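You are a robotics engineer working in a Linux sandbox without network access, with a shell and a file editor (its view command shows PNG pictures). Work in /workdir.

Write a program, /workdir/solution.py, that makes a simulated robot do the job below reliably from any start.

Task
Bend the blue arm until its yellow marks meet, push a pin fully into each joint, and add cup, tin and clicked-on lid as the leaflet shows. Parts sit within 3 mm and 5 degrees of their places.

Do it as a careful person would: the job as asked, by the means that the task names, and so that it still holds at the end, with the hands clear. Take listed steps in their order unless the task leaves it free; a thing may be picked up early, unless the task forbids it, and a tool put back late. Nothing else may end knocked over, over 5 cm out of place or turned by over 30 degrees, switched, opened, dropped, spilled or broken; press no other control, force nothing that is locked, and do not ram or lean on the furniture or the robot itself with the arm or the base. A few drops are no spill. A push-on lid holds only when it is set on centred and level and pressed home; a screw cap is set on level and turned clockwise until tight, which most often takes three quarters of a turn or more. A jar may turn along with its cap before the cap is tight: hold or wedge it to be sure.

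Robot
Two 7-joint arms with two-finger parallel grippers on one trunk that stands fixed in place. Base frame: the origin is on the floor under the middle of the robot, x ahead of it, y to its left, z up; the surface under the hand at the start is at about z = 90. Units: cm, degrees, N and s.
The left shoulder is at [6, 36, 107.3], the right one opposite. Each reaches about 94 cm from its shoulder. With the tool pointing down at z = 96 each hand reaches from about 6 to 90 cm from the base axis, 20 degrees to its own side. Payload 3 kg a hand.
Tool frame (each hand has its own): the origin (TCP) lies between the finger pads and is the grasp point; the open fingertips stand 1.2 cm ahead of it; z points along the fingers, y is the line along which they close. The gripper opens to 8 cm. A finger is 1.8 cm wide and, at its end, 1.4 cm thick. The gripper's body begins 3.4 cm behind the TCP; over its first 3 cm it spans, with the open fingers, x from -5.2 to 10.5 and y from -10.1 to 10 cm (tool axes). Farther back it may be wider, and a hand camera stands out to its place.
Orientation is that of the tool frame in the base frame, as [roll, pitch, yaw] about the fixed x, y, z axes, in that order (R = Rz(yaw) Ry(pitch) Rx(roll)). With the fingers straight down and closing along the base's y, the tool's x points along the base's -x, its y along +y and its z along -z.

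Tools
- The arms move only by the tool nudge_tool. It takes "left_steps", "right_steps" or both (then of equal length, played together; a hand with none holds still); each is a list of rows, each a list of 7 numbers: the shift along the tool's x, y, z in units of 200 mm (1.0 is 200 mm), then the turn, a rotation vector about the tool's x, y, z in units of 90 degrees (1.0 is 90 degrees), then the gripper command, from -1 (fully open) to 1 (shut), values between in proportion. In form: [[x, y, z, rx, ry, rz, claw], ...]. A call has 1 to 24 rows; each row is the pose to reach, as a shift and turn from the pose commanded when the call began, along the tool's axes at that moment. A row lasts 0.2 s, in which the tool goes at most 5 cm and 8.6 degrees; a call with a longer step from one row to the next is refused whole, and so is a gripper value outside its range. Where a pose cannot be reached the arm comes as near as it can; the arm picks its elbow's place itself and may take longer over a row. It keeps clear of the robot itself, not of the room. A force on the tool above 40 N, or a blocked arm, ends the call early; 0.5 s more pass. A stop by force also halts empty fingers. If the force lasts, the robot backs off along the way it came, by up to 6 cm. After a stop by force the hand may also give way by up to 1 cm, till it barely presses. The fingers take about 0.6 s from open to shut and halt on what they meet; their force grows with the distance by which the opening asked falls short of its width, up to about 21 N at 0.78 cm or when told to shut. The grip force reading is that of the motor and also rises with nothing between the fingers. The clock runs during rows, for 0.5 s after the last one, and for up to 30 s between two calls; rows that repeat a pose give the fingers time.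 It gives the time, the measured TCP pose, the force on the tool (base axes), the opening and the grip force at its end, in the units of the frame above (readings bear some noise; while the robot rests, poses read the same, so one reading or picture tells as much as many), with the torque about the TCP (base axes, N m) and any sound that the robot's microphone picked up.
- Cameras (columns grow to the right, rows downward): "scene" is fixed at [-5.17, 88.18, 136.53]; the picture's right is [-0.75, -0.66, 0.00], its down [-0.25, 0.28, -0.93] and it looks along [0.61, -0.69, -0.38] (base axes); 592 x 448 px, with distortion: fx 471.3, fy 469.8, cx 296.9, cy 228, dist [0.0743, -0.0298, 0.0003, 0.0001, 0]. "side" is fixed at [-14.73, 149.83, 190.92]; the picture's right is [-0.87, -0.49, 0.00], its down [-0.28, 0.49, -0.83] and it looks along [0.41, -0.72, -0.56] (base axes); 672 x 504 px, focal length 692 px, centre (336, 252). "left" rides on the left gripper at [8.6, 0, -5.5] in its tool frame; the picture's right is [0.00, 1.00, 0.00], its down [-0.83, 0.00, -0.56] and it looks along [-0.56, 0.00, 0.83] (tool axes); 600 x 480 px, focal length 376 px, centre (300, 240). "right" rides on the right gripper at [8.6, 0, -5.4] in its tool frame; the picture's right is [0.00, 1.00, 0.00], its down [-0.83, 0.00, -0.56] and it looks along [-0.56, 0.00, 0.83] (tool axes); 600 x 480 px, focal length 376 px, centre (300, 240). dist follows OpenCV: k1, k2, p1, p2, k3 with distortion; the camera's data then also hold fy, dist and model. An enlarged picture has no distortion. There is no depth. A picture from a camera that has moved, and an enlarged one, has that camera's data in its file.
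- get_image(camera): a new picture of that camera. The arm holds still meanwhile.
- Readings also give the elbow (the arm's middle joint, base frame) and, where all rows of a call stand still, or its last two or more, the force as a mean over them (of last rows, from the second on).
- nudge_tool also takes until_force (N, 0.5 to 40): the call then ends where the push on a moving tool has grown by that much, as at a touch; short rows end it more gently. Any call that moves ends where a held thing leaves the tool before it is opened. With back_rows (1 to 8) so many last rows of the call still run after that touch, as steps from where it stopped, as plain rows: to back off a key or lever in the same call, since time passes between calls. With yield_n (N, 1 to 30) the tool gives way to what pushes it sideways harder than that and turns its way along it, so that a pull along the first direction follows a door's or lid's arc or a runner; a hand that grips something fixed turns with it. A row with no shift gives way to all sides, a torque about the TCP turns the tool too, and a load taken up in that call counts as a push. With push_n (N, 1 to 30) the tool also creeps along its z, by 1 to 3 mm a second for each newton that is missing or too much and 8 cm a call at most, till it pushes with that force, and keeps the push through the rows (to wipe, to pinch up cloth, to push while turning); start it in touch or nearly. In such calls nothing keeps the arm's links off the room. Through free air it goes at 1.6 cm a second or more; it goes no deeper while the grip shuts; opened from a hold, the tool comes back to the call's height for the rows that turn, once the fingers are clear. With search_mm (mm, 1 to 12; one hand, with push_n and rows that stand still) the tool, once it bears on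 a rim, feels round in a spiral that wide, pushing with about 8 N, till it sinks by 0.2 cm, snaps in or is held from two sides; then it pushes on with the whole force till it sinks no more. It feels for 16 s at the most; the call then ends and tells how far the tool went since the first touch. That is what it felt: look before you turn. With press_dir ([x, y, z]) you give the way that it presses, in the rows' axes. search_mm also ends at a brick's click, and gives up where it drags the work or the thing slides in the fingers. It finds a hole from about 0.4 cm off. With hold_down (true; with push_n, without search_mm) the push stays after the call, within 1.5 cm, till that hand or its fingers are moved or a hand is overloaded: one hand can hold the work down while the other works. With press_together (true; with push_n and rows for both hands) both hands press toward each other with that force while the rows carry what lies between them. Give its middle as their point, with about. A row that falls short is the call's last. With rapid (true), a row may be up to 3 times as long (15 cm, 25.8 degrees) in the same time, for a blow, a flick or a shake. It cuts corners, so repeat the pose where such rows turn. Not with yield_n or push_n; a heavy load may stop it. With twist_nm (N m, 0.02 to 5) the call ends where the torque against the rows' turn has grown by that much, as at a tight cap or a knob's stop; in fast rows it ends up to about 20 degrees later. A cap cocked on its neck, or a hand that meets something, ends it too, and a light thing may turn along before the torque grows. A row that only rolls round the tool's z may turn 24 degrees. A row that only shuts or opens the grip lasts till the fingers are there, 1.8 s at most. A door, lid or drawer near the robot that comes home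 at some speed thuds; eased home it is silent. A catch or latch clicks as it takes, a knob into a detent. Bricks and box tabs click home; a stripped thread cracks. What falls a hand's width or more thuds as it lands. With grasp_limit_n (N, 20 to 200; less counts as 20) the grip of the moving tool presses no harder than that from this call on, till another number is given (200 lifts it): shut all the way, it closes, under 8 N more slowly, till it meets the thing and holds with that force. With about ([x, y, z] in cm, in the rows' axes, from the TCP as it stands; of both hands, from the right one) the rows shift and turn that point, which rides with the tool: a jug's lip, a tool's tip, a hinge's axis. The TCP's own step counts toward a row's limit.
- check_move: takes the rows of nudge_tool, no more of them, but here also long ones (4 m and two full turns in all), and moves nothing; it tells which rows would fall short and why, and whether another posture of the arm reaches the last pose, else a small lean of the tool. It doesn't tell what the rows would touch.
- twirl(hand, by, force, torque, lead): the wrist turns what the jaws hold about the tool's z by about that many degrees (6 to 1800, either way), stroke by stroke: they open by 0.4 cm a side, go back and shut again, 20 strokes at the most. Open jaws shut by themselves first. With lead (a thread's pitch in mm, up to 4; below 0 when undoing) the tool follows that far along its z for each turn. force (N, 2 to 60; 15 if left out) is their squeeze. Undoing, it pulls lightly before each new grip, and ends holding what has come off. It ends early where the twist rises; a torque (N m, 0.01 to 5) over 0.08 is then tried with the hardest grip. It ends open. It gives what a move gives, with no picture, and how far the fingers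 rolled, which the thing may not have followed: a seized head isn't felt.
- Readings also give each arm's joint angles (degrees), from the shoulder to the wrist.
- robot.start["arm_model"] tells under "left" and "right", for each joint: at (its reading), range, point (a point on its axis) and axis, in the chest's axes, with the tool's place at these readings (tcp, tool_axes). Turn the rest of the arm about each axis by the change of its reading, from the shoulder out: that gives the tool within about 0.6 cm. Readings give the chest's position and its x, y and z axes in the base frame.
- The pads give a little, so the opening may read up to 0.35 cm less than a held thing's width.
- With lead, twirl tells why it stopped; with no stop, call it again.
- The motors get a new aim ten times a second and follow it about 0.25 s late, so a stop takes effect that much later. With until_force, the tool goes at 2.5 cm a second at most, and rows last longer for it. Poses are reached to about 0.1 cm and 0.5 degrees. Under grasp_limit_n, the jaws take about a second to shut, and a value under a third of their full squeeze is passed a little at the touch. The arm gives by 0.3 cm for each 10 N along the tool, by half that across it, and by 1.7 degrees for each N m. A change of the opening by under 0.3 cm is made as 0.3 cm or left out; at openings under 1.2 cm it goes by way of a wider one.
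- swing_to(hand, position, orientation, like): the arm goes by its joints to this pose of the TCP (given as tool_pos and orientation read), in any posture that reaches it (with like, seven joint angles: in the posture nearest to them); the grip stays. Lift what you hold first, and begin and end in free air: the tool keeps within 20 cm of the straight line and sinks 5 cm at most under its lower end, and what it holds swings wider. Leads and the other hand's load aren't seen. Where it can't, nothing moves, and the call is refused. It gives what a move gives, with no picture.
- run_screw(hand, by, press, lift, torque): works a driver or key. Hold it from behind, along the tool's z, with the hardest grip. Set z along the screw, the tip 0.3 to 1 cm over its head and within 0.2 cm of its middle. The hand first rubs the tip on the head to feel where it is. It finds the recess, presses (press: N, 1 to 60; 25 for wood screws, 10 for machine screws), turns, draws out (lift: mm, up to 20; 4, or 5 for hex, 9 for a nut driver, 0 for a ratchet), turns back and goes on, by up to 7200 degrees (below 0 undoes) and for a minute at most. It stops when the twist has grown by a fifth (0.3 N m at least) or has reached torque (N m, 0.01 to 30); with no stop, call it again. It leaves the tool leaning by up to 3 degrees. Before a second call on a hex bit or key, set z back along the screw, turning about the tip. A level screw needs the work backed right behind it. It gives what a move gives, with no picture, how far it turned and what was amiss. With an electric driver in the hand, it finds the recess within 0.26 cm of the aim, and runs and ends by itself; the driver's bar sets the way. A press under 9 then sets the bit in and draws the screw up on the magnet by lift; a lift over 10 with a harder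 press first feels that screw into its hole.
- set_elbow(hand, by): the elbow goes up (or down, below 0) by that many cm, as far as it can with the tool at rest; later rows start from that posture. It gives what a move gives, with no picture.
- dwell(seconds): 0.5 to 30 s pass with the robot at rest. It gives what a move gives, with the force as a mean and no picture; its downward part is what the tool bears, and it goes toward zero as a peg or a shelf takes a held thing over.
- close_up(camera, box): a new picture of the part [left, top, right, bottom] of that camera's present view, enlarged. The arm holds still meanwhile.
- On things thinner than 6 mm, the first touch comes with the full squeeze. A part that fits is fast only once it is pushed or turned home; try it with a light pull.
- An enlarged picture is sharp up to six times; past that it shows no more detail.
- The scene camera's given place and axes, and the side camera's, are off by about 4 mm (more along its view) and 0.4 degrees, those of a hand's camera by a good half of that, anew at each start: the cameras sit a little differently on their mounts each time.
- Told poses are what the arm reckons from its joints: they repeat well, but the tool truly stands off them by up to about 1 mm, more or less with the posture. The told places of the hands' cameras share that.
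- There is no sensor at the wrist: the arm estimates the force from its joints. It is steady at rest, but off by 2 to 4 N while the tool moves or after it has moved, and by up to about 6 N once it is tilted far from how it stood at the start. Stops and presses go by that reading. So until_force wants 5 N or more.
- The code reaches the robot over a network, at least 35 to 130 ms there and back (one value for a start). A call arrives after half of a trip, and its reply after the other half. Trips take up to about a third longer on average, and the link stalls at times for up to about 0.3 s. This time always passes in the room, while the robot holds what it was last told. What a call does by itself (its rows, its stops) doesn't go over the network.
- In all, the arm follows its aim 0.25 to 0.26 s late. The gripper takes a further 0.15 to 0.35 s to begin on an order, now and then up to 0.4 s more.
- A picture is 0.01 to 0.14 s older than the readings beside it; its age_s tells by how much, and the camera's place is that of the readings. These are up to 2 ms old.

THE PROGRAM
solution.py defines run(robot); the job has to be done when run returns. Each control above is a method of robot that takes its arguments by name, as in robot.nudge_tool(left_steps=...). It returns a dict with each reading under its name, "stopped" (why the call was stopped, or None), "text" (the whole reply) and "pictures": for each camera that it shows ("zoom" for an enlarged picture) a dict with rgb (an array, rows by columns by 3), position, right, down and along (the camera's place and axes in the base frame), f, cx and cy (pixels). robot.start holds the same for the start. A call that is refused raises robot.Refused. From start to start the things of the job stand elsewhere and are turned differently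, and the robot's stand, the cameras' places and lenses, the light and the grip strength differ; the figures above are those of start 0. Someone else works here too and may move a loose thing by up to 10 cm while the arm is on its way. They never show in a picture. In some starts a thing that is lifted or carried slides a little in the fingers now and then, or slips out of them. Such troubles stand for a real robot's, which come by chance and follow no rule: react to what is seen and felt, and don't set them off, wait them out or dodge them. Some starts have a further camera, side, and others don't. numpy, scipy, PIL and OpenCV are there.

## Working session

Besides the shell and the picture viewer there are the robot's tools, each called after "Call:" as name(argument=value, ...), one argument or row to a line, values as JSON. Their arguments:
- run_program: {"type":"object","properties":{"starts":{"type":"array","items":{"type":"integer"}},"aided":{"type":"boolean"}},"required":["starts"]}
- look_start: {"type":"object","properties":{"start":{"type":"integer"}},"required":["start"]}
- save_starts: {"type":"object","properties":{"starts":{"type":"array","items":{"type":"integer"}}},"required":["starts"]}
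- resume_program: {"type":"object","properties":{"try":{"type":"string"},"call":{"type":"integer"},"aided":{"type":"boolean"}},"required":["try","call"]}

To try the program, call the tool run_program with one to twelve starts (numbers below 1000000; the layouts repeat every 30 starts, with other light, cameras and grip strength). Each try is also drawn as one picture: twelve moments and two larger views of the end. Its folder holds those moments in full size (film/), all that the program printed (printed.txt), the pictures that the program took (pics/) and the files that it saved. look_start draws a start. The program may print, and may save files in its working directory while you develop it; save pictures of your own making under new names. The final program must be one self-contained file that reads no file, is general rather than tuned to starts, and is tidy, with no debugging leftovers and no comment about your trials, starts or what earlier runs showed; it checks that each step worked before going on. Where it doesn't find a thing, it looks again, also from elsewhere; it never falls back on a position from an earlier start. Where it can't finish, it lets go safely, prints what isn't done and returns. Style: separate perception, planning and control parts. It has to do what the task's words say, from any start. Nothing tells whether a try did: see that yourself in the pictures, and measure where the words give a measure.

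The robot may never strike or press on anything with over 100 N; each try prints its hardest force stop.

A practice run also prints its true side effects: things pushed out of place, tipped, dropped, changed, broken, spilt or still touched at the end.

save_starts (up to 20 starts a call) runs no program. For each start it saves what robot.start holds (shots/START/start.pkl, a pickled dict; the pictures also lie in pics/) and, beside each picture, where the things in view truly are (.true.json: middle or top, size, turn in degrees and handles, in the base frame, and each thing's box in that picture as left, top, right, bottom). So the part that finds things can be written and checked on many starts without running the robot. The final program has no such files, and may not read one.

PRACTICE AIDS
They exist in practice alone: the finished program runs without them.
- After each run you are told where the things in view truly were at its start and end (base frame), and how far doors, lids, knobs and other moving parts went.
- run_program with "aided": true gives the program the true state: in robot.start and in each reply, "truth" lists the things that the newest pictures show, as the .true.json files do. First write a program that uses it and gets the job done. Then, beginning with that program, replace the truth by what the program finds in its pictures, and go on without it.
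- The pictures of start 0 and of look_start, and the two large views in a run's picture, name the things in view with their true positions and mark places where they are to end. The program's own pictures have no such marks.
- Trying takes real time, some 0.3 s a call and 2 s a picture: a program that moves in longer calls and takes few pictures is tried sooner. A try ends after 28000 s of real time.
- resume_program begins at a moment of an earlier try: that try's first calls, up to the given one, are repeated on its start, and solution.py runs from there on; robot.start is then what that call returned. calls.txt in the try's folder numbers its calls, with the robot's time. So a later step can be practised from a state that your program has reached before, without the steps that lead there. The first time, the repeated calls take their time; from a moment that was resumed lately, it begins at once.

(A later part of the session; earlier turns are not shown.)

```bash
cd /workdir; sed -n 460,900p solution.py
```

```text
    def __init__(self, picture, hand, tool, gap):
        self.hand, self.tool, self.gap = hand, tool, gap
        self.rgb = picture["rgb"].astype(np.float32)
        self.f = float(picture["f"])
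        self.centre = vec(picture["cx"] - 0.5, picture["cy"] - 0.5)
        self.size = vec(self.rgb.shape[1], self.rgb.shape[0])
        told = np.column_stack([picture["right"], picture["down"], picture["along"]])
        self.told = Pose(picture["position"], Rotation.from_matrix(told).as_matrix())
        self.camera = self.told

    def project(self, points, camera=None):
        camera = camera or self.camera
        local = (np.asarray(points) - camera.p) @ camera.R
        return self.f * local[..., :2] / np.maximum(local[..., 2:], 0.1) + self.centre

    def rays(self, pixels):
        flat = (np.asarray(pixels, float) - self.centre) / self.f
        return np.concatenate([flat, np.ones(flat.shape[:-1] + (1,))], -1) @ self.camera.R.T

    def on_level(self, pixels, height):
        rays = self.rays(pixels)
        return self.camera.p + rays * (height - self.camera.p[2]) / np.minimum(rays[..., 2:], -1e-3)

    def inside(self, pixels, margin=2):
        return ((pixels > margin) & (pixels < self.size - 1 - margin)).all(-1)

    def sample(self, pixels, image=None):
        """The image at an array of pixels of shape (m, n, 2)."""
        grid = np.ascontiguousarray(pixels, np.float32)
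        return cv2.remap(self.rgb if image is None else image, grid, None, cv2.INTER_LINEAR,
                         borderMode=cv2.BORDER_REPLICATE)

    def fingers(self):
        return [] if self.gap is None else [(solid, self.tool) for solid in finger_solids(self.gap, 0.15)]

    def mask(self, placed):
        """The pixels that the fingers and the placed solids cover."""
        covered = np.zeros(self.rgb.shape[:2], np.uint8)
        for item, pose in self.fingers() + list(placed):
            corners = pose(item.corners)
            if ((corners - self.camera.p) @ self.camera.z).max() > 1:
                outline = cv2.convexHull(np.clip(self.project(corners), -3e4, 3e4).round().astype(np.int32))
                cv2.fillConvexPoly(covered, outline, 1)
        return cv2.dilate(covered, np.ones((3, 3))) > 0

    def at(self, image, points):
        """The image's values at an array of points of shape (m, n, 3); NaN outside the picture."""
        pixels = self.project(points)
        return np.where(self.inside(pixels, 0), self.sample(pixels, image), np.nan)

    def sees(self, points, others=()):
        """Which points lie in the picture and are hidden neither by fingers nor by the others."""
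        rays = points - self.camera.p
        depth = first_hit(self.fingers() + list(others), self.camera.p, rays)[0]
        return self.inside(self.project(points)) & (depth > 1 - 0.2 / np.linalg.norm(rays, axis=1))

    def shows(self, thing, others, share):
        """Whether all of a thing lies in the picture, and that share of it in plain sight."""
        skin = thing.skin()
        return self.inside(self.project(skin)).all() and self.sees(skin, others).mean() > share


def tinted(rgb, tint):
    return np.log(rgb + 8.0) @ np.asarray(tint, np.float32)


def first_hit(placed, eye, rays):
    """For each ray, how far along it the first of the placed solids is, and that one's number."""
    depth = np.full((len(placed) + 1, len(rays)), np.inf)
    for i, (item, pose) in enumerate(placed):
        if isinstance(item, Solid):
            depth[i] = item.hit((eye - pose.p) @ pose.R, rays @ pose.R)
    return depth.min(0), depth.argmin(0)


def corners_of(placed):
    return np.vstack([pose(item.corners) for item, pose in placed])


class Edges:
    """Points on the edges of placed shapes that a view should show, and where it does show them."""

    def __init__(self, view, placed, others=(), spacing=0.4):
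        self.view = view
        eye = view.camera.p
        ends, share, owner, first = [], [], [], 0
        for i, (item, pose) in enumerate(placed):
            if item.tint is not None:
                pairs = item.edges((eye - pose.p) @ pose.R)
                length = np.linalg.norm(item.corners[pairs[:, 0]] - item.corners[pairs[:, 1]], axis=1)
                count = np.ceil(length / (spacing if isinstance(item, Solid) else spacing / 2)).astype(int)
                ends.append(np.repeat(pairs, count, 0) + first)
                share += [(np.arange(c) + 0.5) / c for c in count]
                owner.append(np.full(count.sum(), i))
            first += len(item.corners)
        self.ends, self.owner = np.vstack(ends), np.concatenate(owner)
        self.share = np.concatenate(share + [np.zeros(0)])[:, None]
        corners = corners_of(placed)
        self.pixels = view.project(self.points(corners))
        along = unit(view.project(corners[self.ends[:, 1]]) - view.project(corners[self.ends[:, 0]]))
        normals = np.column_stack([along[:, 1], -along[:, 0]])
        middles = view.project(np.array([pose(item.middle) for item, pose in placed]))[self.owner]
        self.normals = normals * np.sign((normals * (self.pixels - middles)).sum(1))[:, None]
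        self.tints = np.array([item.tint or METAL for item, _ in placed], np.float32)[self.owner]
        self.depth = (self.points(corners) - eye) @ view.camera.z
        self.keep(view.inside(self.pixels, 4) & (self.depth > 3))
        self.keep(view.sees(self.points(corners), list(placed) + list(others)))
        beyond = view.rays(self.pixels + self.normals * (0.08 * view.f / self.depth)[:, None])
        blockers = list(placed) + view.fingers()
        depth, behind = first_hit(blockers, eye, beyond)
        kinds = [item.tint for item, _ in placed] + [None] * len(view.fingers())
        alike = np.array([isinstance(placed[o][0], Solid) and not placed[o][0].creases
                          and kinds[o] == kinds[b] for o, b in zip(self.owner, behind)], bool)
        self.keep(np.isinf(depth) | (~alike & (depth > self.depth - 0.5)))
        self.found = np.zeros(len(self.pixels), bool)
        self.seen = self.pixels

    def keep(self, chosen):
        for name in ("ends", "share", "owner", "pixels", "normals", "tints", "depth"):
            setattr(self, name, getattr(self, name)[chosen])

    def points(self, corners):
        return corners[self.ends[:, 0]] * (1 - self.share) + corners[self.ends[:, 1]] * self.share

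    def search(self, reach):
        """Look for each edge up to reach (cm) to either side of where it is expected."""
        if not len(self.pixels):
            return self
        view = self.view
        span = max(2.5, reach * view.f / np.median(self.depth))
        step = max(0.5, span / 24)
        pad = max(3, round(2.0 * max(1.0, view.f / 800) / step))
        half = math.ceil(span / step) + pad
        offsets = np.arange(-half, half + 1) * step
        grid = self.pixels[:, None] + offsets[:, None] * self.normals[:, None]
        across = (self.normals @ vec((0, 1), (-1, 0)))[:, None]
        colours = sum(view.sample(grid + across * k) for k in (-1.5, -0.5, 0.5, 1.5)) / 4
        logs = np.log(colours + 8.0)
        sums = np.cumsum(np.pad(logs, ((0, 0), (1, 0), (0, 0))), 1)
        k = np.arange(pad, len(offsets) - pad)
        jump = ((sums[:, k] - sums[:, k - pad]) - (sums[:, k + 1 + pad] - sums[:, k + 1])) / pad
        bare = ~self.tints.any(1)
        strength = np.where(bare[:, None], 1.5 * np.abs(jump).mean(2), np.einsum("mkc,mc->mk", jump, self.tints))
        score = np.sqrt(np.maximum(strength, 0)) * np.exp(-0.5 * (offsets[k] / (1.2 * span)) ** 2)
        best = score.argmax(1)
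        rows = np.arange(len(best))
        window = colours[rows[:, None], k[best][:, None] + np.arange(-pad, pad + 1)]
        change = window[:, 0] - window[:, -1]
        slope = np.maximum(-np.einsum("mkc,mc->mk", np.diff(window, axis=1), change), 0) ** 2
        fine = (slope * (np.arange(-pad, pad) + 0.5)).sum(1) / np.maximum(slope.sum(1), 1e-9)
        self.found = (strength[rows, best] > 0.07) & (best > 0) & (best < len(k) - 1)
        self.seen = self.pixels + self.normals * (offsets[k[best]] + fine * step)[:, None]
        return self

    def misfit(self, corners, camera):
        """How far (cm) each edge point lies from the edge that was found for it."""
        off = ((self.view.project(self.points(corners), camera) - self.seen) * self.normals).sum(1)
        return off * self.depth / self.view.f


class Fit:
    """The result of fit_edges: values, their covariance, and the share of edges that agree."""

    def __init__(self, values, covariance, edges, agree):
        self.values, self.covariance, self.edges, self.agree = values, covariance, edges, agree
        self.count = int(sum(a.sum() for a in agree))
        self.quality = self.count / max(1, sum(len(a) for a in agree))

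    def by_group(self, sizes):
        """For consecutive groups of so many shapes: how many edge points show, and which share of them agrees."""
        group = np.repeat(np.arange(len(sizes)), sizes)[np.concatenate([edges.owner for edges in self.edges])]
        shown = np.bincount(group, minlength=len(sizes))
        return shown, np.bincount(group, np.concatenate(self.agree), len(sizes)) / np.maximum(shown, 1)


def fit_edges(views, shape, prior, covariance, reaches, camera=None, others=(), spacing=0.4, tolerance=0.06):
    """Move shape(values) until its edges lie on those in the views.

    camera(values, number) gives a view's camera where that is being estimated too.
    """
    values = np.array(prior, float)
    stiffness = np.linalg.inv(covariance)
    camera = camera or (lambda _, i: views[i].camera)

    def misfits(v):
        corners = corners_of(shape(v))
        return [e.misfit(corners, camera(v, i)) for i, e in enumerate(edges)]

    for reach in reaches:
        for i, view in enumerate(views):
            view.camera = camera(values, i)
        edges = [Edges(view, shape(values), others, spacing).search(reach) for view in views]
        found = np.concatenate([e.found for e in edges])
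        noise = np.concatenate([np.maximum(0.025, 0.4 * e.depth / e.view.f)
                                * math.sqrt(max(1.0, len(e.depth) / 30)) for e in edges])
        start = np.concatenate(misfits(values))
        slopes = np.column_stack([(np.concatenate(misfits(values + 1e-3 * d)) - start) / 1e-3
                                  for d in np.eye(len(values))])
        change = np.zeros(len(values))
        for scale in (1.0, 0.5, 0.3, 0.2, 0.2):
            off = start + slopes @ change
            weight = found / noise ** 2 / (1 + (off / max(0.04, scale * reach)) ** 2) ** 2
            normal = slopes.T @ (weight[:, None] * slopes) + stiffness
            change = -np.linalg.solve(normal, slopes.T @ (weight * start) + stiffness @ (values - prior))
        values = values + change
    for i, view in enumerate(views):
        view.camera = camera(values, i)
    agree = [e.found & (np.abs(off) < np.maximum(tolerance, 0.9 * e.depth / e.view.f))
             for e, off in zip(edges, misfits(values))]
    return Fit(values, np.linalg.inv(normal), edges, agree)



# --------------------------------------------------------------------------
# Perception: finding the blue arm, the pin holder and the leaflet
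# --------------------------------------------------------------------------

# The part of the table that is searched, and the size of a cell in its maps.
AREA_X, AREA_Y, CELL = (26.0, 95.0), (-75.0, 75.0), 0.5


def table_cells(height, cell=CELL):
    xs, ys = np.meshgrid(np.arange(*AREA_X, cell), np.arange(*AREA_Y, cell))
    return np.dstack([xs, ys, np.full(xs.shape, height)])


def blueness(view):
    return np.clip((tinted(view.rgb, BLUE) - 0.2) / 0.3, 0, 1)


def darkness(view):
    light = tinted(view.rgb, (0, 0, 1))
    return np.clip((np.percentile(light, 65) - light) / 0.8, 0, 1)


def hull(views, quality, height, hiders=()):
    """A map at some height of how much of a quality each cell has in the view that shows the least of it."""
    maps = [view.at(np.where(view.mask(hiders), np.nan, quality(view)).astype(np.float32), table_cells(height))
            for view in views]
    return np.nan_to_num(np.fmin.reduce(maps), nan=0.3)


def standing_out(field, outline, turn):
    """For each cell, by how much the field is higher within an outline placed there than just outside."""
    half = math.ceil((np.linalg.norm(outline, axis=1).max() + 2) / CELL)
    inner = np.zeros((2 * half + 1,) * 2, np.uint8)
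    corners = outline @ spin(Z * turn)[:2, :2].T / CELL + half
    cv2.fillConvexPoly(inner, (16 * corners).round().astype(np.int32), 1, shift=4)
    outer = cv2.dilate(inner, np.ones((7, 7))) - inner
    inner -= cv2.erode(inner, np.ones((9, 9)))
    return cv2.filter2D(field.astype(np.float32), -1, inner / inner.sum() - outer / outer.sum())


def best_cell(scores):
    """The score, place and turn of the best cell among maps for several turns."""
    turn = max(scores, key=lambda turn: scores[turn].max())
    return scores[turn].max(), table_cells(TABLE).reshape(-1, 3)[scores[turn].argmax()], turn


def find_base(views):
    """The place and yaw of the blue arm's base, or None."""
    disc = standing_out(hull(views, blueness, TABLE + BASE_TOP - 0.5), circle(7.4), 0)
    plate = hull(views, darkness, TABLE + PLATE_TOP / 2)
    score, place, yaw = best_cell({turn: 2 * disc + standing_out(plate, rectangle(*PLATE), turn)
                                   for turn in range(-180, 180, 3)})
    return np.append(place, yaw) if score > 1.0 else None


def find_angle(views, values, joint, others):
    """A joint's angle, tried from all over its range. The joints before it have to be known."""
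    def link(angle):
        frame = link_poses(with_angle(values, joint, angle[0]))[joint + 1]
        return [(item, frame) for item in LINKS[joint + 1]]

    hiders = blue_arm(values, joint + 1) + list(others)
    fits = [fit_edges(views, link, [angle], np.eye(1) * 8.0 ** 2, (1.2, 0.6, 0.3), None, hiders, 0.6, 0.15)
            for angle in np.arange(*JOINT_RANGES[joint], 8.0) + 4]
    return max(fits, key=lambda fit: fit.count * fit.quality).values[0]


def find_holder(views, others):
    dark = hull(views, darkness, TABLE + 3, others)
    score, place, turn = best_cell({turn: standing_out(dark, HOLDER.corners[:4, :2], turn)
                                    for turn in range(0, 180, 3)})
    return Pose(place, spin(Z * turn)) if score > 0.4 else None


def find_leaflet(views, others):
    """The leaflet's frame, or None. Its print is the same in several views where they meet its face."""
    prints = []
    for view in views:
        light = tinted(view.rgb, (0.5, 0.5, 0))
        detail = cv2.GaussianBlur(light, (0, 0), 3) - cv2.GaussianBlur(light, (0, 0), 10)
        covered = cv2.dilate(view.mask(others).astype(np.uint8), np.ones((15, 15)))
        prints.append(np.where(covered, np.nan, np.clip(detail / 0.1, -1, 1)).astype(np.float32))
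    across, window = np.arange(-90.0, 90.0), np.ones(round(LEAFLET_WIDTH))

    def face(plane):
        frame = Pose(vec(0, 20, TABLE) + plane[0] * heading(plane[1]), spin(Z * plane[1]))
        sheet = frame(np.linspace(0.02, 0.9, 22)[:, None, None] * LEAFLET_RISE + across[:, None] * Y)
        return frame, np.array([view.at(image, sheet) for view, image in zip(views, prints)])

    def likeness(plane):
        seen = np.nan_to_num(face(plane)[1])
        return np.convolve((seen.sum(0) ** 2 - (seen ** 2).sum(0)).mean(0), window, "same")

    plane = (0, 0)
    for distances, turns in ((np.arange(55, 100), range(-36, 37, 3)), ((-0.5, 0, 0.5), range(-2, 3))):
        plane = max(((plane[0] + d, plane[1] + t) for d in distances for t in turns),
                    key=lambda plane: likeness(plane).max())
    alike, (frame, seen) = likeness(plane), face(plane)
    printed = np.nansum(np.abs(seen) - 0.35, (0, 1)) / np.maximum(20, np.isfinite(seen).sum((0, 1)))
    middle = np.where(alike > 0.6 * alike.max(), np.convolve(printed, window, "same"), -np.inf).argmax()
    return frame.shifted(frame.R[:, 1] * across[middle]) if alike.max() > 8 else None


# --------------------------------------------------------------------------
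# Perception: finding the loose parts
# --------------------------------------------------------------------------

# How each part can come to rest: the rise of its axis, and the height of its frame.
RESTS = {"pin": ((0, HEAD_RADIUS), (90, HEAD_HALF)), "cup": ((90, 0), (8, 1.76), (-90, CUP_TOP)),
         "tin": ((90, 0), (9, 1.68), (-90, TIN_TOP), (-7, 2.85)), "lid": ((90, 0), (-35, 2.62), (-90, 3.3))}
# The point on each part's axis that catches the eye, and how far from it the eye may be caught.
EYE_CATCHER = {"pin": (0.0, 0.6), "cup": (2.8, 2.0), "tin": (4.0, 3.0), "lid": (1.5, 2.0)}
GRAIN = 0.15


def resting_axes(rise, step):
    """The directions, step degrees apart, of a part's axis that rises by so much."""
    turns = range(0, 360, step) if abs(rise) < 90 else (0,)
    return [heading(turn) * polar(rise)[0] + Z * polar(rise)[1] for turn in turns]


def log_slopes(view, blur):
    """How the logarithms of the colours change along rows and columns, per blur pixels."""
    logs = cv2.GaussianBlur(np.log(view.rgb + 8.0), (0, 0), 0.9 * blur)
    return [cv2.Sobel(logs, cv2.CV_32F, *order, scale=blur / 8) for order in ((1, 0), (0, 1))]


def eye_catchers(view, kind, others):
    """Pixels at which a part of some kind may be, the likeliest first."""
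    scale = view.f * max(0.5, -view.camera.z[2]) / (view.camera.p[2] - TABLE)
    free = ~view.mask([part for part in others if part[0] is not LINKS[0][0]])
    reddish, yellowish = tinted(view.rgb, (1, -1, 0)), tinted(view.rgb, (0, 1, -1))
    if kind == "pin":
        cue = cv2.GaussianBlur(np.float32(free & (reddish > 0.65) & (yellowish < 0.4)), (0, 0), 0.5 * scale) / 0.3
    elif kind == "cup":
        cue = cv2.GaussianBlur(np.float32(free & (reddish > 0.25) & (yellowish > 0.5)), (0, 0), 1.8 * scale) / 0.2
    else:
        u, v = (np.tanh(slope.mean(2) / 0.08) * free for slope in log_slopes(view, max(1.0, GRAIN * scale)))
        uu, uv, vv = (cv2.GaussianBlur(product, (0, 0), 1.6 * scale) for product in (u * u, u * v, v * v))
        cue = ((uu + vv) / 2 - np.hypot((uu - vv) / 2, uv)) / 0.025
    rows, columns = np.nonzero((cue > 1) & (cue >= cv2.dilate(cue, np.ones((round(1.5 * scale),) * 2))) & free)
    pixels = np.column_stack([columns, rows])[np.argsort(-cue[rows, columns])]
    spots = view.on_level(pixels, TABLE + 1)
    return pixels[(spots[:, 0] > AREA_X[0]) & (spots[:, 0] < AREA_X[1]) & (np.abs(spots[:, 1]) < AREA_Y[1])][:8]


def matching_poses(view, kind, pixel, rests, scene, others):
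    """Resting poses of a part near a pixel, the one whose outline lies best on the picture's edges first."""
    along, reach = EYE_CATCHER[kind]
    floor = scene.floor_at(view.on_level(pixel, TABLE + 1.5))
    grain = max(1.0, GRAIN * view.f / ((view.on_level(pixel, floor + 1) - view.camera.p) @ view.camera.z))
    slopes = log_slopes(view, grain)
    steps = np.arange(-round(reach / GRAIN), round(reach / GRAIN) + 1) * grain
    shifts = np.array(list(itertools.product(steps, steps)))
    found = []
    for rise, height in rests:
        for axis in resting_axes(rise, 12):
            def pose_at(spot):
                return frame_on(view.on_level(spot, floor + height + along * axis[2]) - along * axis, axis)

            edges = Edges(view, Thing(kind, pose_at(pixel)).placed(), others, 0.5)
            if len(edges.pixels) > 8:
                across = sum(view.sample(edges.pixels + shifts[:, None], slope) * edges.normals[:, i:i + 1]
                             for i, slope in enumerate(slopes))
                strength = np.where(edges.tints.any(1), -(across * edges.tints).sum(2), np.abs(across.mean(2)))
                scores = np.tanh(strength / 0.1).sum(1) / (len(edges.pixels) + 8)
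                found.append((scores.max(), pose_at(pixel + shifts[scores.argmax()])))
    return [pose for _, pose in sorted(found, key=lambda match: -match[0])]


def distinct(poses):
    """Those of the poses whose axes differ well from all before them."""
    kept = []
    for pose in poses:
        if all(angle_between(pose.z, other.z) > 30 for other in kept):
            kept.append(pose)
    return kept


def fit_part(kind, guess, views, others, spread, frame=np.eye(3), reaches=(0.5, 0.25, 0.12), spacing=0.3):
    """A part's pose near a guess, and the fit. spread holds the shifts and turns to expect in a frame."""
    pivot = guess(Z * EYE_CATCHER[kind][0])

    def pose_of(values):
        turn = spin(frame @ values[3:])
        return Pose(pivot + frame @ values[:3] + turn @ (guess.p - pivot), turn @ guess.R)

    fit = fit_edges(views, lambda values: Thing(kind, pose_of(values)).placed(), np.zeros(6),
                    np.diag(np.square(spread)), reaches, others=others, spacing=spacing, tolerance=0.07)
    return pose_of(fit.values), fit


def settled(kind, pose, scene):
    """The resting pose that is nearest to a pose. A part may lean where it lies on something."""
    rise = 90 - angle_between(pose.z, Z)
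    rest, height = min(RESTS[kind], key=lambda rest: abs(rest[0] - rise))
    axis = pose.z if 5 < abs(rest - rise) < 20 else heading(azimuth(pose.z)) * polar(rest)[0] + Z * polar(rest)[1]
    return frame_on(np.append(pose.p[:2], scene.floor_at(pose.p) + height), axis)


def best_of(fits):
    return max(fits, key=lambda pair: pair[1].count * pair[1].quality)


def fit_resting(kind, guess, views, scene, others):
    """A resting pose near a guess. A pin's shaft is tried at several angles, as its gleam and shadow mislead."""
    lying = abs(guess.z[2]) < 0.95
    spread = (0.6, 0.6, 0.02) + ((1.5, 1.5, 15) if lying else (0.2, 0.2, 0.2))
    pose, fit = fit_part(kind, settled(kind, guess, scene), views, others, spread)
    if kind == "pin" and lying and fit.quality < 0.9:
        pose, fit = best_of([(pose, fit)] + [fit_part(kind, Pose(pose.p, spin(Z * turn) @ pose.R), views, others, spread,
                                                      reaches=(0.15, 0.1)) for turn in (-12, -6, 6, 12)])
    return settled(kind, pose, scene), fit


# --------------------------------------------------------------------------
# Perception: keeping the scene up to date
# --------------------------------------------------------------------------

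COUNTS = {"cup": 1, "pin": 4, "tin": 1, "lid": 1}
MOUNT_SPREAD = (0.2, 0.2, 0.3, 0.25, 0.25, 0.25)
# How far the tool may truly stand off its told pose.
STRAY_SPREAD = (0.07, 0.07, 0.07, 0.1, 0.1, 0.1)
# How far a picture may move a held part along the line of sight, which pin and cup hardly show.
DEPTH_SPREAD = {"pin": 0.003, "cup": 0.04, "tin": 0.3, "lid": 0.3}
# The share of a part's edges that a picture has to confirm.
TRUSTED = 0.52
```

```bash
cd /workdir; sed -n 900,1470p solution.py
```

```text
def convincing(kind, fit, count):
    """Whether a fit shows a loose part. A pin's head alone does not tell which way round it lies."""
    shown, shares = fit.by_group([1] * len(PARTS[kind]))
    return fit.quality > TRUSTED and fit.count > count and (kind != "pin" or shown[1] < 15 or shares[1] > 0.3)


class Tracker:
    """Follows the things on the table, and learns how each hand's camera truly sits on its mount.

    The scene holds the blue arm where it stands relative to the tool's told pose at the last look;
    offset tells how far that is from its true place.
    """

    def __init__(self):
        self.scene = Scene()
        self.mounts, self.offset = np.zeros(12), np.zeros(8)
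        self.covariance = np.diag(np.square((1, 1, 0.05, 4, 1, 1, 1, 1) + 2 * MOUNT_SPREAD))
        self.unseen = np.zeros((0, 3))

    @staticmethod
    def camera(view, mounts, stray=np.zeros(6)):
        first = 6 * HANDS.index(view.hand)
        true_mount = view.tool @ small_pose(stray) @ CAMERA @ small_pose(mounts[first:first + 6])
        return true_mount @ (view.tool @ CAMERA).inverse() @ view.told

    def calibrate(self, views):
        """Learn a camera's mount from its open fingers, which stand alike in all of its views."""
        blend = copy.copy(views[0])
        blend.rgb, blend.gap = np.mean([view.rgb for view in views], 0), None
        fingers = [(solid, blend.tool) for solid in finger_solids(views[0].gap)]
        first = 6 * HANDS.index(blend.hand)
        guesses = [self.mounts + shift * np.eye(12)[first + axis]
                   for axis, shift in ((0, 0.0), (0, -0.25), (0, 0.25), (1, -0.25), (1, 0.25))]
        fit = max((fit_edges([blend], lambda _: fingers, guess, self.covariance[8:, 8:], (0.7, 0.4, 0.2, 0.1, 0.06),
                             lambda values, _: self.camera(blend, values), spacing=0.1, tolerance=0.04)
                   for guess in guesses), key=lambda fit: fit.quality)
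        if fit.quality > 0.7:
            self.mounts, self.covariance[8:, 8:] = fit.values, fit.covariance + np.eye(12) * 0.02 ** 2

    def survey(self, views):
        """Find the blue arm, the furniture and the parts. Tells whether the blue arm was found."""
        scene = self.scene
        for hand in HANDS:
            self.calibrate([view for view in views if view.hand == hand])
        for view in views:
            view.camera = self.camera(view, self.mounts)
        base = find_base(views)
        if base is None:
            return False
        scene.arm = np.append(base, np.zeros(4))
        if not self.find_joints(views):
            scene.arm = None
            return False
        for name, solid, find in (("holder", HOLDER, find_holder), ("leaflet", LEAFLET, find_leaflet)):
            pose = find(views, scene.solids())
            if pose is not None:
                scene.furniture[name] = (solid, pose)
        self.search_anew()
        self.search(views)
        return True

    def fit_arm(self, views, arm, covariance, reaches, links=5):
        """Fit the first links of the blue arm, the cameras' mounts and how the tool strays in each view."""
        prior = np.concatenate([arm, self.mounts, np.zeros(6 * len(views))])
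        return fit_edges(views, lambda values: self.scene.assembly(values[:8], links), prior,
                         block_diag(covariance, np.diag(np.square(STRAY_SPREAD * len(views)))), reaches,
                         lambda values, i: self.camera(views[i], values[8:20], values[20 + 6 * i:]),
                         self.scene.solids(links=0), 0.5)

    def adopt(self, fit, views):
        """Take a fit over if all links agree with the views, and tell whether they do."""
        sizes = [len(items) for items in LINKS] + [len(PARTS[thing.kind]) for thing in self.scene.riders()]
        shown, shares = fit.by_group(sizes)
        good = fit.quality > 0.6 and fit.count > 40 and (shares[:5][shown[:5] > 30] > 0.5).all()
        if good:
            self.covariance, self.mounts = fit.covariance[:20, :20], fit.values[8:20]
            self.offset[:3] = -views[0].tool.R @ fit.values[20:23] * (len(views) == 1)
            self.scene.set_arm(fit.values[:8] + self.offset)
        for view in views:
            view.camera = self.camera(view, self.mounts)
        return good

    def find_joints(self, views):
        """Find all joint angles afresh, from the base outward."""
        arm, covariance = self.scene.arm - self.offset, self.covariance.copy()
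        covariance[4:8, 4:8] += np.eye(4) * 10.0 ** 2
        for joint in range(4):
            arm = self.fit_arm(views, arm, covariance, (1.0, 0.5, 0.25), joint + 1).values[:8]
            arm[4 + joint] = find_angle(views, arm, joint, self.scene.solids(links=0))
        return self.adopt(self.fit_arm(views, arm, covariance, (0.8, 0.4, 0.2, 0.12)), views)

    def loosen(self, spreads):
        """Take in that each joint may have turned by about so much."""
        self.covariance[4:8, 4:8] += np.diag(np.square(spreads))

    def follow_arm(self, view):
        """Refit the blue arm. Tells whether the view shows it as expected."""
        return self.adopt(self.fit_arm([view], self.scene.arm - self.offset, self.covariance, (0.7, 0.4, 0.2, 0.12)),
                          [view])

    def follow_parts(self, view, held=None):
        """Refit the loose parts that the view should show, and look for any that have been moved."""
        scene = self.scene
        for thing in scene.things:
            others = scene.solids([thing])
            if thing.link is None and thing is not held and view.sees(thing.skin(), others).mean() > 0.5:
                pose, fit = fit_resting(thing.kind, thing.pose, [view], scene, others)
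                if convincing(thing.kind, fit, 15):
                    thing.pose, thing.view, thing.sure = pose, view, True
                elif view.shows(thing, others, 0.7):
                    thing.sure = False
        self.search([view])

    def proud(self, thing, seat, way, view):
        """How far a part that was put in along a way stands out of its seat; None where the view does not show it."""
        if abs(unit(seat.p - view.camera.p) @ way) > 0.9:
            return None
        others, spread = self.scene.solids([thing]), (0.05, 0.05, 0.4, 1, 1, 1)
        fits = [fit_part(thing.kind, seat.shifted(-out * way), [view], others, spread, axes_along(way), spacing=0.2)
                for out in (np.arange(0, SHAFT - 0.5, 0.6) if thing.kind == "pin" else (0.0,))]
        pose, fit = best_of(fits)
        return (seat.p - pose.p) @ way if fit.quality > TRUSTED and fit.count > 15 else None

    def missing(self, kind):
        return COUNTS[kind] - sum(thing.sure for thing in self.scene.things if thing.kind == kind)

    def search_anew(self):
        """Count all of the table as not yet searched."""
        cells = table_cells(TABLE + 1.5, 3.0).reshape(-1, 1, 3)
        self.unseen = cells[clearance(np.dstack([cells, np.zeros((len(cells), 1))]), self.scene.solids()) > 0, 0]

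    def next_to_search(self, near):
        """The spot that is nearest to a given one among those not yet searched, or None."""
        if not len(self.unseen):
            return None
        nearest = np.linalg.norm(self.unseen - near, axis=1).argmin()
        spot = self.unseen[nearest]
        self.unseen = self.unseen[np.linalg.norm(self.unseen - spot, axis=1) > 4]
        return spot

    def search(self, views):
        scene = self.scene
        for kind, view in itertools.product(COUNTS, views):
            for rests in (RESTS[kind][:1], RESTS[kind][1:]):
                if self.missing(kind) > 0 or (rests[0] == RESTS[kind][0] and kind in ("pin", "cup")):
                    self.search_view(kind, rests, view, views)
        for kind in COUNTS:
            if self.missing(kind) <= 0:
                scene.things = [thing for thing in scene.things if thing.sure or thing.kind != kind]
        for view in views:
            if len(self.unseen):
                rays = [view.sees(self.unseen + shift, scene.solids()) for shift in (2 * X, -2 * X, 2 * Y, -2 * Y)]
                close = np.linalg.norm(self.unseen - view.camera.p, axis=1) < 62
                self.unseen = self.unseen[(np.sum(rays, 0) < 3) | ~close]

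    def search_view(self, kind, rests, view, views):
        scene = self.scene

        def known():
            return scene.solids([thing for thing in scene.things if not thing.sure])

        for pixel in eye_catchers(view, kind, known()):
            fits = [fit_resting(kind, guess, views, scene, known())
                    for guess in distinct(matching_poses(view, kind, pixel, rests, scene, known()))[:3]]
            if fits:
                pose, fit = best_of(fits)
                thing = Thing(kind, pose, view)
                if (convincing(kind, fit, 25) and view.shows(thing, known(), 0.4)
                        and clearance(thing.bulk(), known()) > -0.7):
                    self.enter(thing)

    def enter(self, found):
        """Add a part to the scene, as the nearest one of its kind that has been lost if there is any."""
        lost = [thing for thing in self.scene.loose(found.kind) if not thing.sure]
        if lost:
            thing = min(lost, key=lambda thing: np.linalg.norm(thing.pose.p - found.pose.p))
            thing.pose, thing.view, thing.sure = found.pose, found.view, True
        else:
            self.scene.things.append(found)

    def in_hand(self, thing, view):
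        """The pose of a held part, which may have slid or turned between the fingers."""
        pivot = thing.pose(Z * EYE_CATCHER[thing.kind][0])
        sight = Pose(pivot, axes(pivot - view.camera.p, view.tool.R[:, 1]))
        slips = [*itertools.product((0, -0.5, 0.5), (0, -12, 12)), *itertools.product((0,), (-25, 25, -38, 38))]
        guesses = [sight @ Pose(Y * shift, spin(X * turn)) @ sight.inverse() @ thing.pose for shift, turn in slips]
        spread = (0.05, 0.4, DEPTH_SPREAD[thing.kind], 8, 1, 1)
        others = self.scene.solids([thing])
        fits = [fit_part(thing.kind, guess, [view], others, spread, sight.R, (0.5, 0.25, 0.12, 0.08), 0.12)
                for guess in guesses]
        best = max(fit.count * fit.quality for _, fit in fits)
        pose, fit = next(pair for pair in fits if pair[1].count * pair[1].quality >= 0.85 * best)
        return pose if fit.quality > TRUSTED and fit.count > 25 else None

# --------------------------------------------------------------------------
# Planning: the robot's kinematics
# --------------------------------------------------------------------------


class Chain:
    """One of the robot's arms, from the model that the robot tells at the start."""

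    def __init__(self, model, chest):
        self.at = np.array(model["at"], float)
        self.low, self.high = np.array(model["range"], float).T
        self.points = chest(model["point"])
        self.axes = unit(np.array(model["axis"], float) @ chest.R.T)
        tool_axes = Rotation.from_matrix(np.array(model["tool_axes"], float).T).as_matrix()
        self.home = chest @ Pose(model["tcp"], tool_axes)
        self.cross = np.array([np.cross(np.eye(3), a) for a in self.axes])
        self.square = self.cross @ self.cross

    def frames(self, q):
        """For joint angles of shape (n, 7): how each link has turned and shifted from the model's."""
        angle = np.radians(q - self.at)[..., None, None]
        turns = np.eye(3) + np.sin(angle) * self.cross + (1 - np.cos(angle)) * self.square
        shifts = self.points - np.einsum("njab,jb->nja", turns, self.points)
        for j in range(1, 7):
            shifts[:, j] = shifts[:, j - 1] + np.einsum("nab,nb->na", turns[:, j - 1], shifts[:, j])
            turns[:, j] = turns[:, j - 1] @ turns[:, j]
        return turns, shifts

    def tool(self, q):
        turns, shifts = self.frames(np.atleast_2d(q))
        return Pose(shifts[0, 6], turns[0, 6]) @ self.home

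    def room(self, q):
        """Degrees to the nearest joint limit."""
        return np.minimum(q - self.low, self.high - q).min(-1)

    def wrist_bend(self, q):
        """Degrees by which the tool's axis stands off the forearm's; near zero the wrist has to spin to follow."""
        turns = self.frames(q)[0]
        cosine = ((turns[:, 4] @ self.axes[4]) * (turns[:, 6] @ self.axes[6])).sum(1)
        return np.degrees(np.arccos(np.abs(cosine).clip(0, 1)))

    def solve(self, places, turns, seeds, steps=40):
        """Joint angles for a batch of tool poses, kept off the limits, and which were reached."""
        q = np.array(seeds, float)
        for step in range(steps + 1):
            R, p = self.frames(q)
            tip = p[:, 6] + R[:, 6] @ self.home.p
            twist = Rotation.from_matrix(turns @ (R[:, 6] @ self.home.R).transpose(0, 2, 1)).as_rotvec()
            error = np.hstack([places - tip, 30 * twist])
            if step == steps:
                return q, np.linalg.norm(error, axis=1) < 0.15
            ways = np.einsum("njab,jb->nja", R, self.axes)
            arms = tip[:, None] - p - np.einsum("njab,jb->nja", R, self.points)
            J = np.concatenate([np.cross(ways, arms), 30 * ways], 2)
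            inverse = J @ np.linalg.inv(J.transpose(0, 2, 1) @ J + 2.0 * np.eye(6))
            away = np.exp((self.low - q) / 15) - np.exp((q - self.high) / 15)
            away *= 0.4 * (step < steps - 8)
            change = away + np.einsum("njk,nk->nj", inverse, error - np.einsum("njk,nj->nk", J, away))
            change = np.degrees(change)
            change *= np.minimum(1, 25 / np.maximum(np.abs(change).max(1, keepdims=True), 1e-9))
            q = np.clip(q + change, self.low + 1, self.high - 1)



# --------------------------------------------------------------------------
# Planning: keeping clear of things
# --------------------------------------------------------------------------

# The room that fingers, gripper and arm must keep, and what all of them keep more in a swing.
FINGER_ROOM, GRIPPER_ROOM, ARM_ROOM, SWING_ROOM = 0.12, 0.4, 1.2, 2.0
JOINT_ROOM = 6.0


def balls(xs, ys, zs, radius):
    return np.array([(x, y, z, radius) for x in xs for y in ys for z in zs], float)


GRIPPER = np.vstack([
    balls((-1.55, 1.55), np.linspace(-9.7, 9.7, 15), (-3.9,), 0.5),
    balls((0,), np.linspace(-8.2, 8.2, 8), (-6.0, -8.6), 2.15),
    balls((-4.8, -3.3), (-1.25, 1.25), (-4.9, -6.35, -7.8), 0.45),
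    [(x, y, -12.0, 1.3) for x, y in circle(3.2, n=10)],
    balls((-1.0, 1.0), (-7.4, -4.6, 4.6, 7.4), (-12.5,), 2.0), balls((0,), (-9.2, 9.2), (-11.3,), 1.4),
    [(0, 0, -9.0, 3.3), (0, 0, -14.5, 4.5), (8.9, 0, -6.6, 2.1), (6.0, 0, -8.0, 0.9), (4.2, 0, -8.8, 0.9)],
]) + (0, 0, 0, GRIPPER_ROOM)


def finger_balls(gap):
    """Points on both fingers, with the room that they need as radius."""
    sections = ((1.2, 0.41, (0, 0.7, 1.4)), (1.06, 0.75, (0, 0.7, 1.4)), (0.6, 0.88, (0, 1.4)),
                (-0.55, 0.88, (0, 1.45)), (-1.5, 1.0, (0.8, 2.1)), (-2.4, 1.05, (1.0, 2.6)), (-3.4, 1.05, (2.6,)))
< truncated lines 289-302 >
...guousarray(centres.T)
    pad = radii + reach
    least = np.full(len(centres), reach)
    for solid, pose in obstacles:
        corners = pose(solid.corners)
        low, high = corners.min(0), corners.max(0)
        near = np.flatnonzero((z - pad < high[2]) & (y - pad < high[1]) & (y + pad > low[1])
                              & (x - pad < high[0]) & (x + pad > low[0]))
        if len(near):
            apart = solid.clearance((centres[near] - pose.p) @ pose.R) - radii[near]
            least[near] = np.minimum(least[near], apart)
    return least.reshape(spheres.shape[:-1]).min(-1)


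def above(spheres, height):
    return (spheres[..., 2] - spheres[..., 3]).min(-1) - height


def apart(a, b):
    """The least distance between two sets of spheres, row by row."""
    between = np.linalg.norm(a[..., :, None, :3] - b[..., None, :, :3], axis=-1)
    return (between - a[..., :, None, 3] - b[..., None, :, 3]).min((-1, -2))


class Body:
    """Spheres that cover one of the robot's arms."""

    def __init__(self, chain):
        self.chain = chain
        shoulder, upper, elbow, wrist = chain.points[1:5]
        mirror = np.sign(chain.axes[4] @ (wrist - elbow))
        ahead, side, tool = mirror * chain.axes[4], mirror * chain.axes[5], chain.home
        motor = tool(Z * -20.7)
        near = [(0, shoulder - 12 * Z, 7), (0, shoulder - 24 * Z, 9), (1, shoulder - 6 * chain.axes[1], 7),
                (1, shoulder + 6 * chain.axes[1], 7)]
        near += [(2, shoulder + (upper - shoulder) * share, 6.5) for share in (0.3, 0.55, 0.8)]
        middle = [(2, elbow + chain.axes[3] * out, 6.3) for out in (-5, 5)]
        middle += [(4, wrist - ahead * back + side * out, radius)
                   for back, out, radius in ((30, 0, 6.2), (22, 1.5, 6.0), (15, 6, 4.3))]
        far = [(4, wrist - 8 * ahead + 8.5 * side, 4.0), (4, wrist + 8 * side, 5.8), (4, wrist + 3 * side, 5.4),
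               (5, wrist - side, 4.8), (5, (wrist + motor) / 2 - tool.z, 5.4), (5, motor - 3.5 * tool.z, 5.0),
               (5, motor + tool.z, 4.8)]
        hand = [(6, tool(centre), radius) for centre, radius in (
            ((0, 0, -1), 4.5), ((0, -7, -7), 4.5), ((0, 7, -7), 4.5), ((-1, 0, -8), 5), ((8.5, 0, -7), 2.6),
            ((0, -6.5, -12), 3.2), ((0, 6.5, -12), 3.2))]
        parts = near + middle + far + hand
        self.links = np.array([link for link, _, _ in parts])
        self.spheres = np.array([(*centre, radius) for _, centre, radius in parts])
        self.near, self.middle, self.far = np.cumsum([len(near), len(middle), len(far)])

    def at(self, q):
        """The spheres, the tool's places and the tool's axes for joint angles of shape (n, 7)."""
        R, p = self.chain.frames(q)
        spheres = np.tile(self.spheres, (len(q), 1, 1))
        spheres[..., :3] = np.einsum("nmab,mb->nma", R[:, self.links], self.spheres[:, :3]) + p[:, self.links]
        return spheres, p[:, 6] + R[:, 6] @ self.chain.home.p, R[:, 6] @ self.chain.home.R


class Step:
    """One pose of a way, with the fingers' gap, the load, and what is to be kept clear of there.

    The gripper and the arm keep clear of the obstacles and of the touched solids, the fingers of
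    the obstacles only. The load's spheres are given in the tool's frame.
    """

    def __init__(self, pose, gap, obstacles, touched=(), load=None, room=0.0):
        self.pose, self.gap, self.load, self.room = pose, gap, load, room
        self.obstacles, self.touched = obstacles, touched


class Way:
    """Steps for a hand to go through in straight lines. The first and last lie in free air."""

    def __init__(self, steps, cost, choice=None, group=None):
        self.steps, self.cost, self.choice, self.group = steps, cost, choice, group
        self.hand = self.joints = None

    @property
    def poses(self):
        return [step.pose for step in self.steps]

    def with_room(self, share, leeway=0.0):
        """This way, asking for only a share of the extra room that its ends keep, less some leeway."""
        for step in self.steps:
            step.room = share * step.room - leeway
        return self


class Planner:
    """Chooses among ways, and finds postures and swings for them."""

    def __init__(self, start):
        chest = Pose(start["chest position"], np.array(start["chest axes"], float).T)
        self.chains = {hand: Chain(start["arm_model"][hand], chest) for hand in HANDS}
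        self.bodies = {hand: Body(self.chains[hand]) for hand in HANDS}
        self.stands = np.array([(*picture["position"], 8.0) for name, picture in start["pictures"].items()
                                if name not in HANDS]).reshape(-1, 4)
        self.floor = TABLE
        self.random = np.random.default_rng(0)

    def hand_slack(self, steps):
        """For steps among the same obstacles: the room to spare, and that from the table."""
        places = np.array([step.pose.p for step in steps])
        turns = np.array([step.pose.R for step in steps])
        outlines = {gap: finger_balls(gap) for gap in {step.gap for step in steps}}
        fingers = np.array([outlines[step.gap] for step in steps])
        if steps[0].load is not None:
            fingers = np.concatenate([fingers, [step.load for step in steps]], 1)
        fingers, gripper = carried(fingers, places, turns), carried(GRIPPER, places, turns)
        first = steps[0]
        slack = np.minimum(clearance(fingers, first.obstacles),
                           clearance(gripper, list(first.obstacles) + list(first.touched)))
        slack = np.minimum(slack, above(gripper, self.floor))
        return slack - first.room, above(fingers, self.floor) - first.room

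    def arm_slack(self, hand, q, postures, obstacles):
        """The room that the arm's links have to spare from the things, the table and the robot."""
        body = self.bodies[hand]
        spheres = body.at(q)[0]
        links = spheres[:, body.near:body.far]
        other = np.vstack([self.bodies[OTHER[hand]].at(postures[OTHER[hand]][None])[0][0], self.stands])
        return np.min([clearance(links, obstacles, 6.0) - ARM_ROOM, above(links, self.floor) - ARM_ROOM,
                       links[..., 0].min(1) + 14, apart(spheres[:, body.near:], other) - 3,
                       apart(spheres[:, body.middle:], spheres[:, :body.near]) - 1,
                       apart(spheres[:, body.far:], spheres[:, body.near:body.middle]) + 1], 0)

    def clear_ways(self, ways):
        """The ways on which the hand touches nothing, made dearer the closer they pass."""
        least = np.full(len(ways), 1.5)
        left = np.arange(len(ways))
        for k in np.argsort([step.room for step in ways[0].steps], kind="stable") if ways else ():
            if len(left):
                slack, height = self.hand_slack([ways[i].steps[k] for i in left])
                least[left] = np.minimum(least[left], slack + ways[0].steps[k].room / 2)
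                left = left[(slack > 0) & (height > 0)]
        for i in left:
            ways[i].cost += 1.5 * (1.5 - least[i]) ** 2
        return [ways[i] for i in left]

    def track(self, hand, ways, q, postures, lenient=False):
        """What it costs the arm to go through each way from its posture q; inf where it cannot."""
        chain = self.chains[hand]
        least_room, least_slack, rounds = (JOINT_ROOM / 3, -ARM_ROOM / 3, 8) if lenient else (JOINT_ROOM, 0.0, 4)
        room, slack, bend = chain.room(q), np.full(len(q), 4.0), np.full(len(q), 20.0)
        for k, step in enumerate(ways[0].steps):
            live = np.flatnonzero((room > least_room) & (slack > least_slack))
            if len(live):
                poses = [ways[i].steps[k].pose for i in live]
                q[live], reached = chain.solve(np.array([pose.p for pose in poses]),
                                               np.array([pose.R for pose in poses]), q[live], rounds)
                room[live] = np.minimum(room[live], np.where(reached, chain.room(q[live]), 0))
                solids = list(step.obstacles) + list(step.touched)
                slack[live] = np.minimum(slack[live], self.arm_slack(hand, q[live], postures, solids) - step.room)
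                bend[live] = np.minimum(bend[live], chain.wrist_bend(q[live]))
        cost = 3 * np.maximum(0, 1 - room / 30) ** 2 + 2 * (1 - slack / 4) ** 2 + 1.5 * (1 - bend / 20) ** 2
        return np.where((room > least_room) & (slack > least_slack), cost, np.inf)

    def reachable(self, hand, ways, postures, keep=10, seeds=8):
        """Copies of the cheapest clear ways of each group that a hand can take, with a posture for each."""
        chain, now = self.chains[hand], postures[hand]
        groups = {}
        for way in sorted(ways, key=lambda way: way.cost):
            groups.setdefault(way.group, []).append(way)
        tried = [way for group in groups.values() for way in group[:keep] for _ in range(seeds)]
        if not tried:
            return []
        q = chain.at + self.random.normal(size=(len(tried), 7)) * (40, 20, 40, 20, 60, 30, 0)
        q[:, 6] = self.random.uniform(chain.low[6], chain.high[6], len(q))
        q[::seeds] = now
        q, reached = chain.solve(np.array([way.steps[0].pose.p for way in tried]),
                                 np.array([way.steps[0].pose.R for way in tried]),
                                 np.clip(q, chain.low + 5, chain.high - 5), 30)
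        costs = self.track(hand, tried, q.copy(), postures) + 0.004 * np.linalg.norm(q - now, axis=1)
        costs = np.where(reached, costs, np.inf).reshape(-1, seeds)
        found = []
        for row, best in enumerate(costs.argmin(1)):
            if np.isfinite(costs[row, best]):
                way = copy.copy(tried[row * seeds])
                way.hand, way.joints, way.cost = hand, q[row * seeds + best], way.cost + costs[row, best]
                found.append(way)
        return sorted(found, key=lambda way: way.cost)

    def still_open(self, hand, way, postures):
        """Whether a way can be taken from the posture that the arm has now, with less to spare than was planned."""
        return bool(self.clear_ways([way.with_room(0.0, 0.08)])) and np.isfinite(
            self.track(hand, [way], postures[hand][None].copy(), postures, lenient=True)[0])

    def swing_slack(self, hand, q, postures, step):
        _, places, turns = self.bodies[hand].at(q)
        outline = [GRIPPER, finger_balls(step.gap)] + ([] if step.load is None else [step.load])
        spheres = carried(np.vstack(outline), places, turns)
        over_table = places[:, 0] - (-np.inf if step.load is None else AREA_X[0])
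        return np.min([clearance(spheres, step.obstacles), above(spheres, self.floor), over_table,
                       self.arm_slack(hand, q, postures, step.obstacles)], 0)

    def route(self, hand, goal, postures, step, roundabout=False):
        """Postures that lead to the goal by straight joint moves through free air, or None."""
        chain, start = self.chains[hand], postures[hand]
        ends = self.swing_slack(hand, np.array([start, goal]), postures, step)

        def free(a, b):
            q = np.linspace(a, b, 2 + int(np.abs(b - a).max() / 2.5))
            wanted = np.min([np.full(len(q), SWING_ROOM + 1.0)] + [
                slack - 0.4 + 0.04 * np.abs(q - end).max(1) for slack, end in zip(ends, (start, goal))], 0)
            return (self.swing_slack(hand, q, postures, step) > wanted).all()

        trees = [[[start]], [[goal]]]
        paths = [[start, goal]] if not roundabout and free(start, goal) else []
        for attempt in range(0 if paths else 500):
            if len(paths) >= 4 or (paths and attempt > 80):
                break
            centre = start + (goal - start) * self.random.uniform()
            via = np.clip(centre + self.random.normal(size=7) * min(45, 12 + 0.4 * attempt),
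                          chain.low + 10, chain.high - 10)
            if self.swing_slack(hand, via[None], postures, step)[0] > SWING_ROOM + 1.0:
                nearest = [min(tree, key=lambda path: np.linalg.norm(path[-1] - via)) for tree in trees]
                joined = [free(path[-1], via) for path in nearest]
                if all(joined):
                    paths.append(nearest[0] + [via] + nearest[1][::-1])
                elif any(joined):
                    trees[joined.index(True)].append(nearest[joined.index(True)] + [via])
        if not paths:
            return None
        path = min(paths, key=lambda path: np.linalg.norm(np.diff(path, axis=0), axis=1).sum())
        hops, i = [], 0
        while i < len(path) - 1:
            j = next(j for j in range(len(path) - 1, i, -1)
                     if j == i + 1 or (not roundabout and free(path[i], path[j])))
            hops, i = hops + self.hops(hand, path[i], path[j]), j
        return hops

    def hops(self, hand, a, b):
        """A joint move cut into pieces in which the tool neither strays nor sinks much."""
        places = self.bodies[hand].at(np.linspace(a, b, 13))[1]
        strays = np.linalg.norm(places - np.linspace(places[0], places[-1], 13), axis=1).max()
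        sinks = min(places[0, 2], places[-1, 2]) - places[:, 2].min()
        if strays < 13 and sinks < 3:
            return [b]
        return self.hops(hand, a, (a + b) / 2) + self.hops(hand, (a + b) / 2, b)


# --------------------------------------------------------------------------
# Planning: where to look from
# --------------------------------------------------------------------------

# What the hands keep out of until the things on the table have been found.
UNKNOWN = [(box(45, 110, -60, 70, TABLE, TABLE + 31), Pose())]
# The first looks, each as the hand, the camera's place and the point it aims at.
SURVEY = (("right", vec(32, -42, 138), vec(56, -38, TABLE)), ("right", vec(36, -12, 138), vec(62, -4, TABLE)),
          ("right", vec(50, -28, 140), vec(78, 6, TABLE + 6)), ("left", vec(38, 14, 138), vec(68, 20, TABLE)),
          ("left", vec(52, 44, 141), vec(78, 18, TABLE + 4)), ("left", vec(34, 46, 138), vec(58, 38, TABLE)))


def look_ways(eye, target, obstacles, hiders=()):
    """Poses of an open hand whose camera sees the target from near the given place."""
    frame, distance = axes_along(eye - target), np.linalg.norm(eye - target)
    ways = []
    for tilt, turn in [(0, 0)] + list(itertools.product((12, 25, 40), range(0, 360, 60))):
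        out = frame @ spin(heading(turn) * tilt) @ Z
        place = target + distance * out
        if first_hit(hiders, place, (target - place)[None])[0][0] > 1 - 1.0 / distance:
            for roll in range(-135, 181, 45):
                camera = Pose(place, axes(-out, Y if abs(out[1]) < 0.9 else X) @ spin(Z * roll))
                step = Step(camera @ CAMERA.inverse(), 8.0, obstacles, room=SWING_ROOM)
                ways.append(Way([step], tilt / 8 + abs(roll) / 200))
    return ways


# --------------------------------------------------------------------------
# Planning: ways to bend the joints
```

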